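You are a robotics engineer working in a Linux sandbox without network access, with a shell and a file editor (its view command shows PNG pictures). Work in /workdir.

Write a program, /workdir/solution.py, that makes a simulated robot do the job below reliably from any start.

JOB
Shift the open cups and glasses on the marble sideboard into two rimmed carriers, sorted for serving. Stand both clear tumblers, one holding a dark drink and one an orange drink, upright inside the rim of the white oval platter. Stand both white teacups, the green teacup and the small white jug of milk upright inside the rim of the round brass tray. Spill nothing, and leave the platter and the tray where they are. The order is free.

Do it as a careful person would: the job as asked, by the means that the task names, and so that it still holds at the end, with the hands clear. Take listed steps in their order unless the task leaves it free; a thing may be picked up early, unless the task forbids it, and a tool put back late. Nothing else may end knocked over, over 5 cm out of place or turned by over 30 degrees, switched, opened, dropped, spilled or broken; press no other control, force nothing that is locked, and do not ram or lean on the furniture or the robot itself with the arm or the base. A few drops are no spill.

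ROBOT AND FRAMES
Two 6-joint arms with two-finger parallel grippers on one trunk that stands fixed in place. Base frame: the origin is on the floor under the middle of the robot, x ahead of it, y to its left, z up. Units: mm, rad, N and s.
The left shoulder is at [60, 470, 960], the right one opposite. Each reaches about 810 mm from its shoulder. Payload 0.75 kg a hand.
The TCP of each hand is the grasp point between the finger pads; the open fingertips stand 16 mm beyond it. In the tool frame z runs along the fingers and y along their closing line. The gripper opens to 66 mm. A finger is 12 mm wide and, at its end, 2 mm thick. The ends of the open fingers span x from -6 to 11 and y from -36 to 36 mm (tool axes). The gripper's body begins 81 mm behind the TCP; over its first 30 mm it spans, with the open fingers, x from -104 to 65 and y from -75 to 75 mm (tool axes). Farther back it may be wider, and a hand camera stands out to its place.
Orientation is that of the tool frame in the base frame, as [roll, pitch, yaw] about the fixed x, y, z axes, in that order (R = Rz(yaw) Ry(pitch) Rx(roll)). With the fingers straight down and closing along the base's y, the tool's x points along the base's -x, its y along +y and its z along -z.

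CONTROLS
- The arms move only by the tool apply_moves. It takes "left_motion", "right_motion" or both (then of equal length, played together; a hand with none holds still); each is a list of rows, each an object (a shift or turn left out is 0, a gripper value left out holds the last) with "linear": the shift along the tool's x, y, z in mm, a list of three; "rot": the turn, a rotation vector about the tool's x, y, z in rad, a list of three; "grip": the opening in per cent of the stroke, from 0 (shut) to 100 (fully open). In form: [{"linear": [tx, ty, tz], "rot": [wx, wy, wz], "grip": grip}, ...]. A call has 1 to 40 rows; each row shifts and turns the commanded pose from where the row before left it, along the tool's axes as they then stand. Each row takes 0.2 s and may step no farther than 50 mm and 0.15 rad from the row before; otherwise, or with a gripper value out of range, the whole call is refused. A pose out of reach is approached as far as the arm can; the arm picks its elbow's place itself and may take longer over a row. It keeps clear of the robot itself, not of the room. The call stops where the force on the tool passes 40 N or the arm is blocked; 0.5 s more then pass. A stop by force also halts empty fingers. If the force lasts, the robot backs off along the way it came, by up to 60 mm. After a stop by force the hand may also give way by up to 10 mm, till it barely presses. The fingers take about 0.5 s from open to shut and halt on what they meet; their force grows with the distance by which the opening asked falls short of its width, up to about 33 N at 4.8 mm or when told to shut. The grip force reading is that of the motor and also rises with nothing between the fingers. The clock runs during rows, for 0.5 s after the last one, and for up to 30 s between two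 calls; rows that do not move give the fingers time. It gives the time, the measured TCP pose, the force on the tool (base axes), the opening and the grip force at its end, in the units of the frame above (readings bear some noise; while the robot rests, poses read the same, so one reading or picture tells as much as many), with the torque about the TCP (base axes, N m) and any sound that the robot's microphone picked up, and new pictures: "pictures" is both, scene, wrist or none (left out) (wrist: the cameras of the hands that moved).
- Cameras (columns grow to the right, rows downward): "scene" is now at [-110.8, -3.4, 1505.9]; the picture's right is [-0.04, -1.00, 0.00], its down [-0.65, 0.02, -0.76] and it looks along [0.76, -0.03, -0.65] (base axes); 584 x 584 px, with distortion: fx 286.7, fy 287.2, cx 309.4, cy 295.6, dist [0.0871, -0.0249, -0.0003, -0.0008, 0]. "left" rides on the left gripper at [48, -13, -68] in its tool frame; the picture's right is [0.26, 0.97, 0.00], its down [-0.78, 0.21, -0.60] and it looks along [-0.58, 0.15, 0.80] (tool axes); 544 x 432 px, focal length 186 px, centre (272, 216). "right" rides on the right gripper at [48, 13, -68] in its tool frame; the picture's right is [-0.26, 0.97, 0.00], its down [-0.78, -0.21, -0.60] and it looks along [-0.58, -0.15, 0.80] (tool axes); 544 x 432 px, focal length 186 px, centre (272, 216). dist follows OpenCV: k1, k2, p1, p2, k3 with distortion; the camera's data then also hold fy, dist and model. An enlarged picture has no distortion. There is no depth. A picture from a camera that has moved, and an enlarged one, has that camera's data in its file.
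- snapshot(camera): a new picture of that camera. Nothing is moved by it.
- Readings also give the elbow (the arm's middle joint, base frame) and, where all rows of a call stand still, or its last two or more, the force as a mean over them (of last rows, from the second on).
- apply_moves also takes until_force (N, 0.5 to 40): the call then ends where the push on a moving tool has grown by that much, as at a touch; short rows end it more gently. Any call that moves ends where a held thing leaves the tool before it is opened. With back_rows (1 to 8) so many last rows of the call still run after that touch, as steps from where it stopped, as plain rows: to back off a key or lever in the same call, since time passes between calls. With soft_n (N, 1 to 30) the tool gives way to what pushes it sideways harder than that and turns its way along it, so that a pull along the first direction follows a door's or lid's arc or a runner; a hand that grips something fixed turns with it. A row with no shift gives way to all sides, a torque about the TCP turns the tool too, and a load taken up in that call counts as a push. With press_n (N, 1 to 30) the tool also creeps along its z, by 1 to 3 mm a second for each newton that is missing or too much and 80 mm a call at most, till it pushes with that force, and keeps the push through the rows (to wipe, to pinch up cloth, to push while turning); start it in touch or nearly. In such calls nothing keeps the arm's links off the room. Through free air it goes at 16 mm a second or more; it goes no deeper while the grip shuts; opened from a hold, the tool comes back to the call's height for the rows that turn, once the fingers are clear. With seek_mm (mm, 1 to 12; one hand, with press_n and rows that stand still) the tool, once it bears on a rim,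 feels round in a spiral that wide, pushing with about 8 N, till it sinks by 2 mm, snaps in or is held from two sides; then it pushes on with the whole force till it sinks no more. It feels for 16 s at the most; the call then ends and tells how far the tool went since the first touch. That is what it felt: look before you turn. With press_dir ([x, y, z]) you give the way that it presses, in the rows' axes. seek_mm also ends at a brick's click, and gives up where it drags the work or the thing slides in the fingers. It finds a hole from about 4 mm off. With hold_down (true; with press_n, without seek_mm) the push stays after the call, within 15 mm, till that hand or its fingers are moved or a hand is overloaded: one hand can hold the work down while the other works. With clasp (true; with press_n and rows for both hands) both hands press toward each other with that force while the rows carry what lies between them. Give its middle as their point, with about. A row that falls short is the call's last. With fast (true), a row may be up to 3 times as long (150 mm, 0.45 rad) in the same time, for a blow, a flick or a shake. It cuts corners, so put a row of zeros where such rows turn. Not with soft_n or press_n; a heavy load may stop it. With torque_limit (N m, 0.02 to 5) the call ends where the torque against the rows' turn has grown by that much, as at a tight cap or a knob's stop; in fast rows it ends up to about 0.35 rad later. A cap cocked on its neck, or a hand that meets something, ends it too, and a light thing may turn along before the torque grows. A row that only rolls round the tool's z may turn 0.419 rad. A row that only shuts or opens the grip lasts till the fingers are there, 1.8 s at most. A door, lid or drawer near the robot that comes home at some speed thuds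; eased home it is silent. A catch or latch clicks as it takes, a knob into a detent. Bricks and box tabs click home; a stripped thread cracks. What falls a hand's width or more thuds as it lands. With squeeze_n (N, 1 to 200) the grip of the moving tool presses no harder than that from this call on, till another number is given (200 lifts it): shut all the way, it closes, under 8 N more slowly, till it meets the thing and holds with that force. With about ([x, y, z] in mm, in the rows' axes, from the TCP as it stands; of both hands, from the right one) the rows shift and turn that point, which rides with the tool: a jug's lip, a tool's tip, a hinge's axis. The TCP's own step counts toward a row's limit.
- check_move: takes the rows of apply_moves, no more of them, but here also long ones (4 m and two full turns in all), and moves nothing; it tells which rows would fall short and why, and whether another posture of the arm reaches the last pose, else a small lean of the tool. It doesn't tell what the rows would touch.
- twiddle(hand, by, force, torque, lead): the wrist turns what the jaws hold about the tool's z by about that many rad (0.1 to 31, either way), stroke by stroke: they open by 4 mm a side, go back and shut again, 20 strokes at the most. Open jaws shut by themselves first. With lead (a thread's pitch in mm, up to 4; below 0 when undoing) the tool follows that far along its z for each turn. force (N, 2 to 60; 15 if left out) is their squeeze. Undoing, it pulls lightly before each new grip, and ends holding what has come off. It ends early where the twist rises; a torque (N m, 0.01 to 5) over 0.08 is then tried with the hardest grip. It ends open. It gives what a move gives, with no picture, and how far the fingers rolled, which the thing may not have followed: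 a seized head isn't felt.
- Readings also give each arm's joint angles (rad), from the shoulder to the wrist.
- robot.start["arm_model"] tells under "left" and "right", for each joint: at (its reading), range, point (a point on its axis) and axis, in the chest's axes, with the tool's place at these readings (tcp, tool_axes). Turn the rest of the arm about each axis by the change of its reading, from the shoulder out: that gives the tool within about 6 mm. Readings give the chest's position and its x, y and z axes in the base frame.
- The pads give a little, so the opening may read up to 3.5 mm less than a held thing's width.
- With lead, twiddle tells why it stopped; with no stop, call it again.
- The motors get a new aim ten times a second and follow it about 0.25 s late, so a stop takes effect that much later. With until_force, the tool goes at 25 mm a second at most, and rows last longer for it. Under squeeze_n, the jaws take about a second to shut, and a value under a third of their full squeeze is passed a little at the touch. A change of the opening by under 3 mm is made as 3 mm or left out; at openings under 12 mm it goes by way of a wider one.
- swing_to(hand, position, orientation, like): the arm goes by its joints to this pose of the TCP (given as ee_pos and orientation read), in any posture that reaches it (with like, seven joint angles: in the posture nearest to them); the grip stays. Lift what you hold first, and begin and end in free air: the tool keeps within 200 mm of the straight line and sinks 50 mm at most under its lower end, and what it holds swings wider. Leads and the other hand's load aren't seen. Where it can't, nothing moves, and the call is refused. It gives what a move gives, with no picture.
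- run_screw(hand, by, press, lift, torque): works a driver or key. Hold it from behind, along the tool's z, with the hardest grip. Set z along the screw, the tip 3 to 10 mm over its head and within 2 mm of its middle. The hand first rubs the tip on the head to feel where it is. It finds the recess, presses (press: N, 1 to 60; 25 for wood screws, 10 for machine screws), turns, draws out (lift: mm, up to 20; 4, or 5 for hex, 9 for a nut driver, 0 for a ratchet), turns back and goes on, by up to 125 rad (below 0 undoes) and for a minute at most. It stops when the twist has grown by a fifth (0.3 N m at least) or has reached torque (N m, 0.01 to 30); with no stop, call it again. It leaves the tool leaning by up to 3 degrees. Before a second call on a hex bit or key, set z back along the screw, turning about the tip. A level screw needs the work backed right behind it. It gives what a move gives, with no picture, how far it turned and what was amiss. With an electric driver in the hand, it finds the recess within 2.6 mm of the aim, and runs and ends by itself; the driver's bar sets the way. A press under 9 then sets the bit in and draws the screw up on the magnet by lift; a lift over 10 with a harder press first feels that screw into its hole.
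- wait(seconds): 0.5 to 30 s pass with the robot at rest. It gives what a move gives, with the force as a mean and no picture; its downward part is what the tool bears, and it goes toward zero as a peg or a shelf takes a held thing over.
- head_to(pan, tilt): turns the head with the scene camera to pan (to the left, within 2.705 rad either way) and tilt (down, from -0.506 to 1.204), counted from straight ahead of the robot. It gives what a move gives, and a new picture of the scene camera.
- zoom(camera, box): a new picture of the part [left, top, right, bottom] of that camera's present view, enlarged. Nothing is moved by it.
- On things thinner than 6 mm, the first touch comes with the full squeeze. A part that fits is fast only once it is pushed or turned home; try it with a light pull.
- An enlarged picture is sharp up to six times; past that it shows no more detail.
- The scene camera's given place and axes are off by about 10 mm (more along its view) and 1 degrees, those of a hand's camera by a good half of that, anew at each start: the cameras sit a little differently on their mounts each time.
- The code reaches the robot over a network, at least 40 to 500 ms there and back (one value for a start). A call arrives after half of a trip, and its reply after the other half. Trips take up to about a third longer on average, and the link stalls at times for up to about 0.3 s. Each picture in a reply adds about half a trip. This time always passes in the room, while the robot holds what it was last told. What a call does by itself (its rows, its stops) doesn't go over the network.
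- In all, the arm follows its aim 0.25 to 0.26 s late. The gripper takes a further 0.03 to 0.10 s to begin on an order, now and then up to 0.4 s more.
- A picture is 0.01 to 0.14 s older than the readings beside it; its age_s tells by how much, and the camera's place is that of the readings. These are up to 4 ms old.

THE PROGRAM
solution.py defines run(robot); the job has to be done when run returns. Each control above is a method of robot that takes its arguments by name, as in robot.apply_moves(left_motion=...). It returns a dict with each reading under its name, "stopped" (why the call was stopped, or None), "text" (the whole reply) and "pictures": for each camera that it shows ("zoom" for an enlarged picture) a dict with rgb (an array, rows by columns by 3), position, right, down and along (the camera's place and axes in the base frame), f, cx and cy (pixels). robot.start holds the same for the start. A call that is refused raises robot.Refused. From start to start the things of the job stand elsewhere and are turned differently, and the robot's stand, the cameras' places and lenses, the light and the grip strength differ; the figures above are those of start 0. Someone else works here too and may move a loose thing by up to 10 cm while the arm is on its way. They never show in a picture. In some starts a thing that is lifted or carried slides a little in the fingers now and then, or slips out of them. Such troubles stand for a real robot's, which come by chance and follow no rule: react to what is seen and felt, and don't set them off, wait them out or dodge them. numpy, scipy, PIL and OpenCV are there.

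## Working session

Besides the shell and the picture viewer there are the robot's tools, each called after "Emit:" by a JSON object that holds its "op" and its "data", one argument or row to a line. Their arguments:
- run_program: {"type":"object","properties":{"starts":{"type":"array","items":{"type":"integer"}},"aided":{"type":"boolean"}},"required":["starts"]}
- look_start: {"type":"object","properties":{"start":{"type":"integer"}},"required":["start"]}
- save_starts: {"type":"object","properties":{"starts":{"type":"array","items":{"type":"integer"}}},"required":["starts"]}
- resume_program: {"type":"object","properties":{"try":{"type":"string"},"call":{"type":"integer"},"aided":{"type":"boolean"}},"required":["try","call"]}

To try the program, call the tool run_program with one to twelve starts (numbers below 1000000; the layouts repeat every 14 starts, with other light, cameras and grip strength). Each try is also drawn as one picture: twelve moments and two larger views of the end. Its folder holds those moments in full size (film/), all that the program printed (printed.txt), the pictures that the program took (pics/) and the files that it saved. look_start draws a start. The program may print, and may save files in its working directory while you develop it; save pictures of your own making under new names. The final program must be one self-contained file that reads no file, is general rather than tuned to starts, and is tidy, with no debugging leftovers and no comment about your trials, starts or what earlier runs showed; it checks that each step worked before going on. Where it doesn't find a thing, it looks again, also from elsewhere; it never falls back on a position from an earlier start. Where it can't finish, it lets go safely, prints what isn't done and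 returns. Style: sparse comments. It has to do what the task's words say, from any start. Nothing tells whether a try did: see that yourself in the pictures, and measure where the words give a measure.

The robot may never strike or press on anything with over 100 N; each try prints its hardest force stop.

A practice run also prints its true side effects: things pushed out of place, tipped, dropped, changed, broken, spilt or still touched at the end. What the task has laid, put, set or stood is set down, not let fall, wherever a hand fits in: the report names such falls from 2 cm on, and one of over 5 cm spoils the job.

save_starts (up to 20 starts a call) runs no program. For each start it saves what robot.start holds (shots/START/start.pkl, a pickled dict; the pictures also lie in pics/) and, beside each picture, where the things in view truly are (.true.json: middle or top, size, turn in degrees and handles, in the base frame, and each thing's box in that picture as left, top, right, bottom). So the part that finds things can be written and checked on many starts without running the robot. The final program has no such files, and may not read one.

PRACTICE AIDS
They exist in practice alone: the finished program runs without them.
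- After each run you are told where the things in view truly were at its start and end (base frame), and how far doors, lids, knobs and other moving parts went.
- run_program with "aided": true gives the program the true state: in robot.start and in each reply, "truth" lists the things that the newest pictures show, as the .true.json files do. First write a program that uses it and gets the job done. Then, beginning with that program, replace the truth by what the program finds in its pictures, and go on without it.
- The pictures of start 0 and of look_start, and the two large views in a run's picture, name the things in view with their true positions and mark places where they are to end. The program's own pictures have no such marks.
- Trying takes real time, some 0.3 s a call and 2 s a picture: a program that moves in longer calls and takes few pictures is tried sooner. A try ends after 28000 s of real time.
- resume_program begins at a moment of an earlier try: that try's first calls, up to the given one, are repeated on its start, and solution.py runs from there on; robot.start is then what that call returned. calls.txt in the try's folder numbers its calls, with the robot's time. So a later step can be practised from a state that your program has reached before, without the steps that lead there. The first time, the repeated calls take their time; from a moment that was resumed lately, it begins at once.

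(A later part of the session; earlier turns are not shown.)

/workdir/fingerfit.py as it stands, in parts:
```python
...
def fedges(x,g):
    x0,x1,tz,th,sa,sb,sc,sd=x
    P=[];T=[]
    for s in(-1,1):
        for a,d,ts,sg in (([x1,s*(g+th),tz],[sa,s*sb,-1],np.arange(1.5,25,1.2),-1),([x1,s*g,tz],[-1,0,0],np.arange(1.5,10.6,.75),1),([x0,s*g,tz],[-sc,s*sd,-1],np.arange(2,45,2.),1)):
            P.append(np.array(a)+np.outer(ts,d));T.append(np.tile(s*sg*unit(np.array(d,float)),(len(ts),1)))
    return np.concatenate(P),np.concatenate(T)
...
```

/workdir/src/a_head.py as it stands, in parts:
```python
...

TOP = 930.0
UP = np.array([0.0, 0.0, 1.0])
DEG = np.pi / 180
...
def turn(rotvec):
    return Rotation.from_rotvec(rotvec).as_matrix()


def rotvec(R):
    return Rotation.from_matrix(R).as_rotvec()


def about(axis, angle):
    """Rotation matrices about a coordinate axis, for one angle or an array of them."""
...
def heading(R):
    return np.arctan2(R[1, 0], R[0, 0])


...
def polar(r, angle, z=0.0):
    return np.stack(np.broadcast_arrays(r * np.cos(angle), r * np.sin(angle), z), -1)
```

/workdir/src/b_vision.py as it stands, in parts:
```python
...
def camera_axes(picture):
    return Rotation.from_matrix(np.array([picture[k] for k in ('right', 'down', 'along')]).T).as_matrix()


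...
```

View /tmp/m.png

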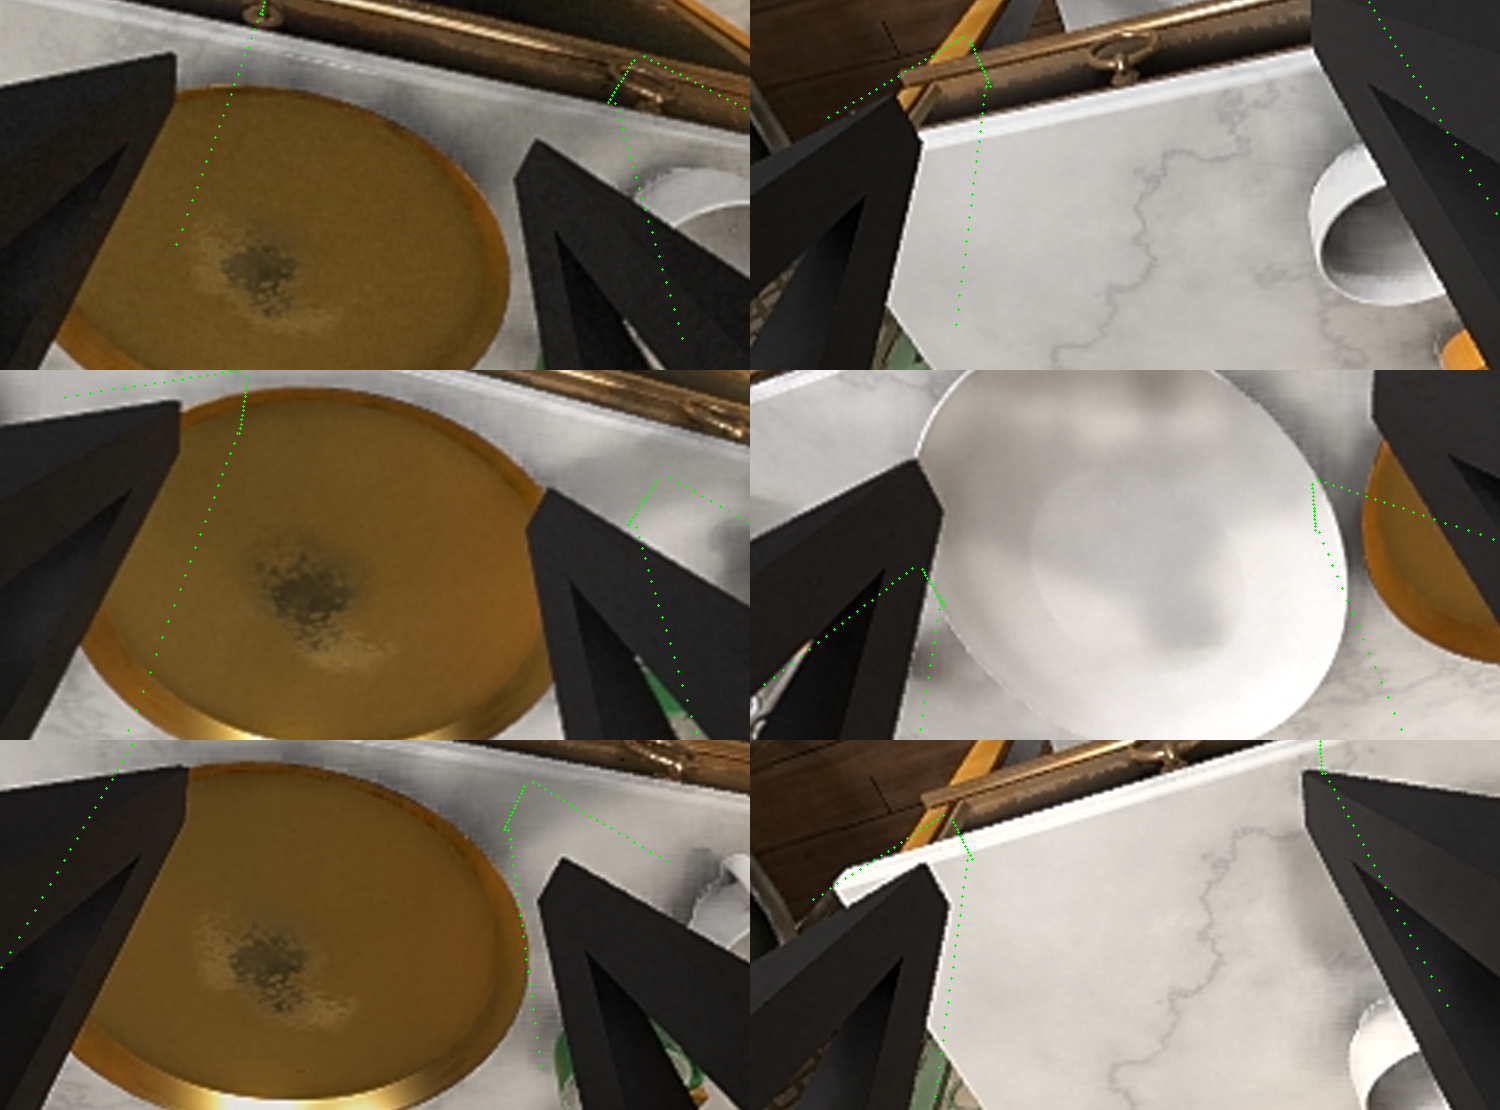

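```bash
cd /workdir && sed -i 's/np.tile(s\*sg\*unit/np.tile(-s*sg*unit/' fingerfit.py && python3 fingerfit.py
```

```text
[-2.46  6.49 16.01  0.37 -0.04  1.    0.43  0.11 -6.08 -0.86  3.56] [-0.11  0.31 -1.14  1.88  0.05  1.12  0.49 -0.64 -0.31 -2.47  0.05  0.93  0.26 -0.5   0.02 -0.32 -2.04  1.11  0.29  0.2  -0.61 -0.09  0.36]
[-6. -1.  3.] 0.45 -0.02;[ 7.  0. -6.] 0.28 -0.04;[-3.  0.  5.] 0.36 -0.01;[11.  5. -8.] 0.28 -0.02;[0. 1. 2.] 0.38 -0.02;[ 0. -1.  1.] 0.44 -0.04;[-3.  4.  9.] 0.45 -0.02;[-8.  6.  8.] 0.42 -0.04;[ 5. -2. -4.] 0.43 -0.01;[ 6.  3. -6.] 0.33 -0.03;[-1. -3.  7.] 0.4 -0.02;[1. 2. 3.] 0.4 -0.04;[ 3. -3.  4.] 0.39 -0.02;[  9.  -4. -11.] 0.31 -0.02;[-6. -1. 10.] 0.33 -0.02;[6. 1. 1.] 0.37 -0.01;[-1.  1.  3.] 0.37 -0.02;[ 7.  4. -5.] 0.31 -0.03;[2. 1. 5.] 0.38 -0.02;[ 6. -4. -1.] 0.35 -0.02;[ 5.  2. -9.] 0.43 -0.01;[-3.  0.  5.] 0.43 -0.05;[5. 0. 6.] 0.4 -0.01;[-1.  1.  1.] 0.45 -0.02;[-2.  4.  2.] 0.27 -0.01;[ 4. -1. -2.] 0.32 -0.02;[ 1. -3.  4.] 0.37 -0.01;[-5. -2.  6.] 0.42 -0.04;
[-2.6   7.01 16.2   2.31  0.2   0.44  0.35  0.1 ] [0.2  0.77 0.14 0.22 0.14 0.27 0.16 0.18 0.25 0.19 0.18 0.26 0.17 0.3  0.17 0.2  0.15 0.23 0.18 0.25 0.19 0.24 0.27 0.2  0.36 0.24 0.21 0.17]
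[[-7.45 -4.12 -1.74 -4.17  3.4  -2.2   1.31 -7.17 -2.04  0.58  3.23  3.23 -3.18 -0.32]
 [-0.77 -0.76  1.36  3.9  -2.34 -3.35 -2.4  -1.33  1.39  0.76  1.53  0.24  4.22 -2.86]
 [ 4.13  4.3   2.34  8.25 -4.45  6.94  4.    9.13  2.61  4.31 -8.76  5.38  2.13  3.03]
 [-0.24 -0.34  0.23 -0.06 -0.44  0.36  0.1  -0.11  0.31  0.18 -0.38  0.15  0.2  -0.6 ]
 [ 0.07  0.14 -0.13  0.21  0.57 -0.34  0.03 -0.24  0.11 -0.15 -0.35  0.17 -0.4  -0.3 ]
 [ 0.04 -0.58  0.14  0.3   0.08  0.18  0.51  0.11  0.22  0.26 -0.33  0.08 -0.23  0.48]]
[[  6.48   9.16  -1.64  -8.67   4.42  -0.66   8.83   4.77   4.78   4.9   -4.26  -2.19   2.46  -6.28]
 [ -0.31   5.6   -1.06   5.84   3.36   1.59  -4.47   1.06   4.22  -3.92  -0.05   1.14  -1.01  -1.91]
 [ -4.26  -9.49   1.68   7.13  -6.11   3.9  -10.07   0.94  -4.31  -0.89   5.29   1.82  -2.13   6.9 ]
 [ -0.06  -0.48  -0.01  -0.34   0.26   0.2   -0.16   0.28  -0.13  -0.19   0.07  -0.26   0.19  -0.26]
 [  0.1    0.21   0.07  -0.29   0.28  -0.21   0.14  -0.33   0.12  -0.3   -0.17  -0.25  -0.19   0.23]
 [ -0.49   0.35  -0.02  -0.66  -0.59  -0.13  -0.38   0.07  -0.41   0.05  -0.08   0.26  -0.05  -0.06]]
[4.77 2.74 5.35 0.27 0.24 0.32]
[-1.47 -0.03  3.1  -0.05 -0.04  0.09]
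[ 1.58  0.72 -0.68 -0.06 -0.04 -0.15]
```

View /tmp/m.png

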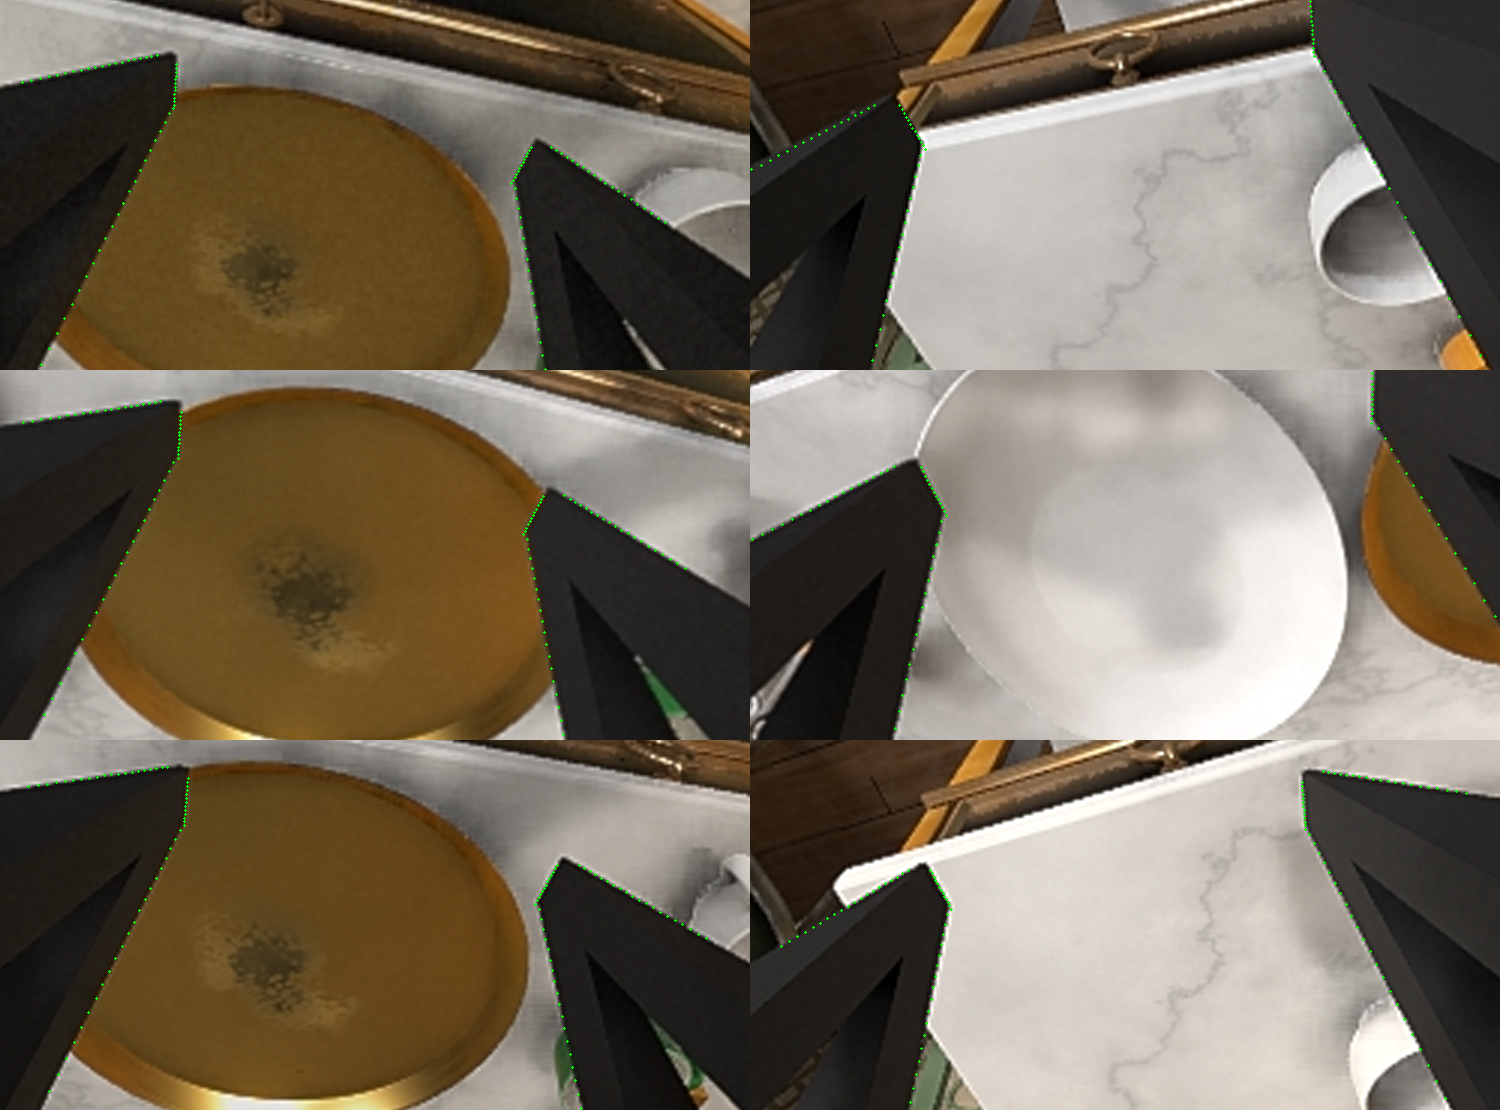

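```bash
cd /workdir && cat > src/c_arm.py <<'E'


# ---------------------------------------------------------------- arms

class Trouble(Exception):
    """A step did not go as planned."""


def hand_axes(yaw, tilt):
    """Fingers down and leaning by tilt towards yaw, closing level."""
    return about(2, yaw) @ about(1, np.pi - tilt)


def eased(knots, pace):
    """Evenly timed samples along a polyline, with soft ends. pace: the largest step of each column."""
    knots = np.asarray(knots, float)
    steps = np.diff(knots, axis=0) / pace
    time = np.r_[0, np.cumsum(np.linalg.norm(steps, axis=1) + 1e-6)]
    n = int(np.ceil(time[-1]))
    at = np.r_[0, 0, np.linspace(0, time[-1], n + 1), time[-1], time[-1]]
    path = np.stack([np.interp(at, time, column) for column in knots.T], 1)
    return ((path[:-2] + path[1:-1] + path[2:]) / 3)[1:]


class Arm:
    """One arm, led by poses as they are read. Its aim runs ahead of them by each joint's friction."""

    def __init__(self, robot, side):
        self.robot, self.side, self.sign = robot, side, 1 if side == 'left' else -1
        model = robot.start['arm_model'][side]
        point = np.array(model['point'])
        self.shoulder = point[1] + robot.start['chest position']
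        self.upper, self.fore, self.hand = (np.linalg.norm(b - a) for a, b in (
            (point[1], point[3]), (point[3], point[5]), (point[5], np.array(model['tcp']))))
        self.trim, self.load = np.zeros((2, 6)), 0.0
        self.read(robot.start)
        self.anchor()

    def read(self, reply):
        self.reply = reply
        self.p = np.array(reply[self.side + '_ee_pos'], float)
        self.R = Rotation.from_euler('xyz', reply[self.side + '_orientation']).as_matrix()
        self.opening = reply[self.side + '_opening']

    def anchor(self):
        """Make the commanded pose known by setting it to the present one."""
        self.aim = self.p, self.R
        try:
            self.read(self.robot.swing_to(hand=self.side, position=self.p.tolist(),
                                          orientation=list(self.reply[self.side + '_orientation']),
                                          like=list(self.reply[self.side + '_joint angles'])))
        except self.robot.Refused:
            pass

    def joints(self, p, R):
        x, y, z = np.moveaxis(p - self.hand * R[..., 2] - self.shoulder, -1, 0)
        cos = (x * x + y * y + z * z - self.upper ** 2 - self.fore ** 2) / (2 * self.upper * self.fore)
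        waist, bend = np.arctan2(y, x), np.arccos(np.clip(cos, -1, 1))
        lift = (np.arctan2(np.hypot(x, y), z)
                - np.arctan2(self.fore * np.sin(bend), self.upper + self.fore * np.cos(bend)))
        W = about(1, -lift - bend) @ about(2, -waist) @ R
        return np.stack([waist, lift, bend, np.arctan2(W[..., 1, 2], W[..., 0, 2]),
                         np.arccos(np.clip(W[..., 2, 2], -1, 1)), np.arctan2(W[..., 2, 1], -W[..., 2, 0])], -1)

    def elbow(self, q):
        return self.shoulder + polar(self.upper * np.sin(q[..., 1]), q[..., 0], self.upper * np.cos(q[..., 1]))

    def pose(self, q):
        F = about(2, q[..., 0]) @ about(1, q[..., 1] + q[..., 2])
        R = F @ about(2, q[..., 3]) @ about(1, q[..., 4]) @ about(2, q[..., 5])
        return self.elbow(q) + self.fore * F[..., 2] + self.hand * R[..., 2], R

    @staticmethod
    def leeway(q):
        """How far the joints are, in rad, from a straight arm, a straight wrist and their stops."""
        return np.min([q[..., 2] - 0.3, 2.6 - q[..., 2], q[..., 4] - 0.35, 2.15 - q[..., 4],
                       1.4 - np.abs(q[..., 3]), 2.7 - np.abs(q[..., 5])], 0)

    def lags(self, q):
        """How far each joint rests from its aim after turning up (first row) or down (second row)."""
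        p, R = self.pose(q)
        lever = np.linalg.norm((p - 110 * R[:, 2] - self.shoulder)[:2]) / 1000
        lags = np.array([[-0.17, -0.4 + 1.1 * lever, -0.15, -0.22, -0.25, -0.25],
                         [0.17, 0.05 + 4.7 * lever, 1.0, 0.22, 0.4, 0.25]])
        return lags * DEG + self.trim

    def follow(self, P, R, learn=True, **options):
        goals = self.joints(P, R)
        first = q = self.joints(self.p, self.R)
        lag, way, aims = q - self.joints(*self.aim), np.zeros(6), []
        for goal in goals:
            share = 1 - np.exp(-np.abs(goal - q) / (0.25 * DEG))
            lag = lag + share * (np.where(goal > q, *self.lags(goal)) - lag)
            way += share * (np.sign(goal - q) - way)
            q = goal
            aims.append(self.pose(goal - lag))
        rows = []
        for p, Q in aims:
            shift, twist = p - self.aim[0], rotvec(self.aim[1].T @ Q)
            n = int(max(np.linalg.norm(shift) / 49, np.linalg.norm(twist) / 0.148)) + 1
            for k in range(n):
                axes = self.aim[1] @ turn(twist * k / n)
                rows.append({'linear': (shift @ axes / n).tolist(), 'rot': (twist / n).tolist()})
            self.aim = p, Q
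        self.send(rows, **options)
        if learn:
            now = self.joints(self.p, self.R)
            for j in np.flatnonzero((np.abs(way) > 0.9) & (np.abs(now - first) > 0.3 * DEG)):
                k = int(way[j] < 0)
                self.trim[k, j] = np.clip(self.trim[k, j] + 0.6 * (now - q)[j], -DEG, DEG)

    def send(self, rows, grip=None, **options):
        if grip is not None:
            rows[0]['grip'] = float(np.clip(100 * grip / STROKE, 0, 100))
        for k in range(0, len(rows), 40):
            self.read(self.robot.apply_moves(**{self.side + '_motion': rows[k:k + 40]}, **options))
            if self.reply['stopped']:
                why = self.reply['stopped']
                self.anchor()
                raise Trouble(f'the {self.side} arm was stopped: {why}')

    def move(self, p, R, speed=20.0, **options):
        """A straight move; speed in mm a row."""
        path = eased([np.r_[self.p, 0, 0, 0], np.r_[p, rotvec(R @ self.R.T)]], speed * np.r_[1, 1, 1, [0.004] * 3])
        self.follow(path[:, :3], turn(path[:, 3:]) @ self.R, **options)

    def settle(self, p, R, speed=12.0, within=2.0, **options):
        self.move(p, R, speed, **options)
        for _ in range(3):
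            if np.linalg.norm(self.p - p) < within:
                break
            self.move(p, R, speed)

    def grip(self, width):
        self.send([{}], grip=width)
E
sed -i 's/^TOP = 930.0$/TOP = 930.0\nSTROKE = 66.0/' src/a_head.py
cat > build.sh <<'E'
#!/bin/bash
cat "$@" > solution.py && python3 -m py_compile solution.py && wc -l solution.py
E
chmod +x build.sh
cat > x1.py <<'E'


import pickle
np.set_printoptions(precision=1,suppress=True,linewidth=200)
def project_raw(c,P):
    d=(P-c['position'])@camera_axes(c);xy=d[...,:2]/d[...,2:];r2=(xy**2).sum(-1,keepdims=True)
    k1,k2=c.get('dist',(0,0))[:2]
    return np.array([c['cx'],c['cy']])+c['f']*xy*(1+k1*r2+k2*r2*r2)
def zoom_on(robot,c,p,half):
    uv=project_raw(c,np.array(p,float));h=max(half*c['f']/((p-np.array(c['position']))@c['along']),48)
    n=c['rgb'].shape[0];uv=np.clip(uv,h,n-h)
    return robot.zoom(camera='scene',box=[int(v) for v in np.r_[uv-h,uv+h]])['pictures']['zoom']
def park(arm,log):
    d=arm.p-arm.shoulder;a=np.arctan2(d[1],d[0]);yaw=heading(arm.R@about(1,np.pi))
    knots=[[np.hypot(*d[:2]),a,arm.p[2],yaw],[175,a,1140,a],[175,arm.sign*60*DEG,1140,arm.sign*60*DEG]]
    r,a,z,yaw=eased(knots,[35,.12,35,.12]).T
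    arm.follow(polar(r,a,z)+arm.shoulder*[1,1,0],hand_axes(yaw,0.),pictures='wrist')
    print(arm.side,arm.p,arm.reply['clock'],arm.trim/DEG)
def run(robot):
    log=[]
    arms=[Arm(robot,s) for s in('left','right')]
    for a in arms: park(a,log)
    for pan,ys in((0,(0,)),(.5,(330,620)),(-.5,(-330,-600))):
        c=robot.head_to(pan=pan,tilt=.72)['pictures']['scene']
        for y in ys: zoom_on(robot,c,np.array([480.,y,970]),400 if y==0 else 270)
        if pan: zoom_on(robot,c,np.array([620.,np.sign(pan)*430,1100]),330)
    pickle.dump(robot.start,open('start.pkl','wb'))
E
./build.sh src/a_head.py src/b_vision.py src/c_arm.py x1.py
```

```text
476 solution.py
```

Emit:
{"op": "run_program", "data": {
  "starts": [12,7]
}}

```text
start 12: the program ran to its end; ended at 25 s after 14 calls; force stops 0; side effects: none; picture: runs/007_start12/film.png
truly, at the start (base frame, mm): tumbler middle [449.0, -464.0, 976.0], turned -84.0 degrees; platter top [435.0, -210.0, 936.0], turned 0.0 degrees; tumbler middle [336.0, -440.0, 976.0], turned 143.0 degrees; teacup middle [404.0, -588.0, 961.0], turned -149.0 degrees; brass tray top [420.0, 90.0, 933.0], turned -90.0 degrees; teacup middle [302.0, 349.0, 961.0], turned 149.0 degrees; teacup middle [430.0, 342.0, 961.0], turned 90.0 degrees; milk jug middle [304.0, 576.0, 980.0], turned 100.0 degrees; brass tray middle [420.0, 90.0, 943.0], turned -90.0 degrees; serving platter middle [435.0, -210.0, 944.0], turned 0.0 degrees; silk marigold middle [488.0, 319.0, 1181.0], turned -90.0 degrees; silk daisy middle [447.0, 357.0, 1181.0], turned -90.0 degrees; drawer key middle [265.0, 40.0, 842.0], turned to -0.0 degrees (shut 0.0, open 90.0); silk marigold middle [509.0, 308.0, 1205.0], turned -90.0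 degrees; silk marigold middle [470.0, 344.0, 1212.0], turned -90.0 degrees; silk daisy middle [544.0, 312.0, 1183.0], turned -90.0 degrees
truly, at the end (base frame, mm): tumbler middle [449.0, -464.0, 976.0], turned -84.0 degrees; platter top [435.0, -210.0, 936.0], turned 0.0 degrees; tumbler middle [336.0, -440.0, 976.0], turned 143.0 degrees; teacup middle [404.0, -588.0, 961.0], turned -149.0 degrees; brass tray top [420.0, 90.0, 933.0], turned -90.0 degrees; teacup middle [302.0, 349.0, 961.0], turned 149.0 degrees; teacup middle [430.0, 342.0, 961.0], turned 90.0 degrees; milk jug middle [304.0, 576.0, 980.0], turned 100.0 degrees; candle drawer ring middle [252.0, -695.0, 832.0], turned to 0.0 degrees (shut 0.0, open 120.0); linen drawer ring middle [252.0, 795.0, 832.0], turned to 0.0 degrees (shut 0.0, open 120.0); silver drawer ring middle [252.0, 335.0, 832.0], turned to 0.0 degrees (shut 0.0, open 120.0)
truly, parts that move: drawer key turns from 0 (shut) to 90 (open) degrees: -0 at the start, -0 to -0 on the way, -0 at the end; silver drawer ring turns from 0 (shut) to 120 (open) degrees: 0 at the start, 0 to 0 on the way, 0 at the end; candle drawer ring turns from 0 (shut) to 120 (open) degrees: 0 at the start, 0 to 0 on the way, 0 at the end; linen drawer ring turns from 0 (shut) to 120 (open) degrees: 0 at the start, 0 to 0 on the way, 0 at the end
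left [ 146.6  619.2 1139.2] 10.3 [[-0.2  0.   0.2  0.   0.2  0.1]
 [ 0.  -0.1  0.   0.   0.   0. ]]
right [ 145.8 -620.6 1139.6] 18.7 [[ 0.   0.   0.1  0.   0.2  0. ]
 [-0.  -0.1  0.   0.   0.  -0.2]]

start 7: the program ran to its end; ended at 23 s after 14 calls; force stops 0; side effects: none; picture: runs/007_start7/film.png
truly, at the start (base frame, mm): tumbler middle [512.0, -317.0, 976.0], turned 104.0 degrees; platter top [435.0, -110.0, 936.0], turned 0.0 degrees; tumbler middle [298.0, -334.0, 976.0], turned -56.0 degrees; teacup middle [310.0, -526.0, 961.0], turned -110.0 degrees; brass tray top [438.0, 196.0, 933.0], turned -179.0 degrees; teacup middle [310.0, 442.0, 961.0], turned 90.0 degrees; teacup middle [430.0, 442.0, 961.0], turned 90.0 degrees; milk jug middle [342.0, 607.0, 980.0], turned -118.0 degrees; brass tray middle [438.0, 196.0, 943.0], turned -179.0 degrees; serving platter middle [435.0, -110.0, 944.0], turned 0.0 degrees; silk daisy middle [447.0, 457.0, 1181.0], turned -90.0 degrees; silk marigold middle [509.0, 408.0, 1205.0], turned -90.0 degrees; silk marigold middle [470.0, 444.0, 1212.0], turned -90.0 degrees; drawer key middle [265.0, 140.0, 842.0], turned to -0.0 degrees (shut 0.0, open 90.0); silver drawer ring middle [252.0, -135.0, 832.0], turned to 0.0 degrees (shut 0.0, open 120.0); silk marigold middle [446.0, 509.0, 1181.0], turned -90.0 degrees
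truly, at the end (base frame, mm): tumbler middle [512.0, -317.0, 976.0], turned 104.0 degrees; platter top [435.0, -110.0, 936.0], turned 0.0 degrees; tumbler middle [298.0, -334.0, 976.0], turned -56.0 degrees; teacup middle [310.0, -526.0, 961.0], turned -110.0 degrees; brass tray top [438.0, 196.0, 933.0], turned -179.0 degrees; teacup middle [310.0, 442.0, 961.0], turned 90.0 degrees; teacup middle [430.0, 442.0, 961.0], turned 90.0 degrees; milk jug middle [342.0, 607.0, 980.0], turned -118.0 degrees; candle drawer ring middle [252.0, -595.0, 832.0], turned to 0.0 degrees (shut 0.0, open 120.0); silver drawer ring middle [252.0, 435.0, 832.0], turned to 0.0 degrees (shut 0.0, open 120.0); wide gilt urn middle [550.0, 515.0, 1064.0], turned -90.0 degrees; linen drawer ring middle [252.0, 895.0, 832.0], turned to 0.0 degrees (shut 0.0, open 120.0)
truly, parts that move: drawer key turns from 0 (shut) to 90 (open) degrees: -0 at the start, -0 to -0 on the way, -0 at the end; silver drawer ring turns from 0 (shut) to 120 (open) degrees: 0 at the start, 0 to 0 on the way, 0 at the end; candle drawer ring turns from 0 (shut) to 120 (open) degrees: 0 at the start, 0 to 0 on the way, 0 at the end; linen drawer ring turns from 0 (shut) to 120 (open) degrees: 0 at the start, 0 to 0 on the way, 0 at the end
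left [ 144.1  617.6 1140. ] 9.0 [[ 0.1  0.   0.3  0.   0.2  0.3]
 [ 0.  -0.5  0.   0.   0.   0. ]]
right [ 147.3 -619.4 1138.5] 17.5 [[ 0.   0.   0.2  0.   0.2  0. ]
 [ 0.3 -0.   0.   0.   0.   0.1]]
```

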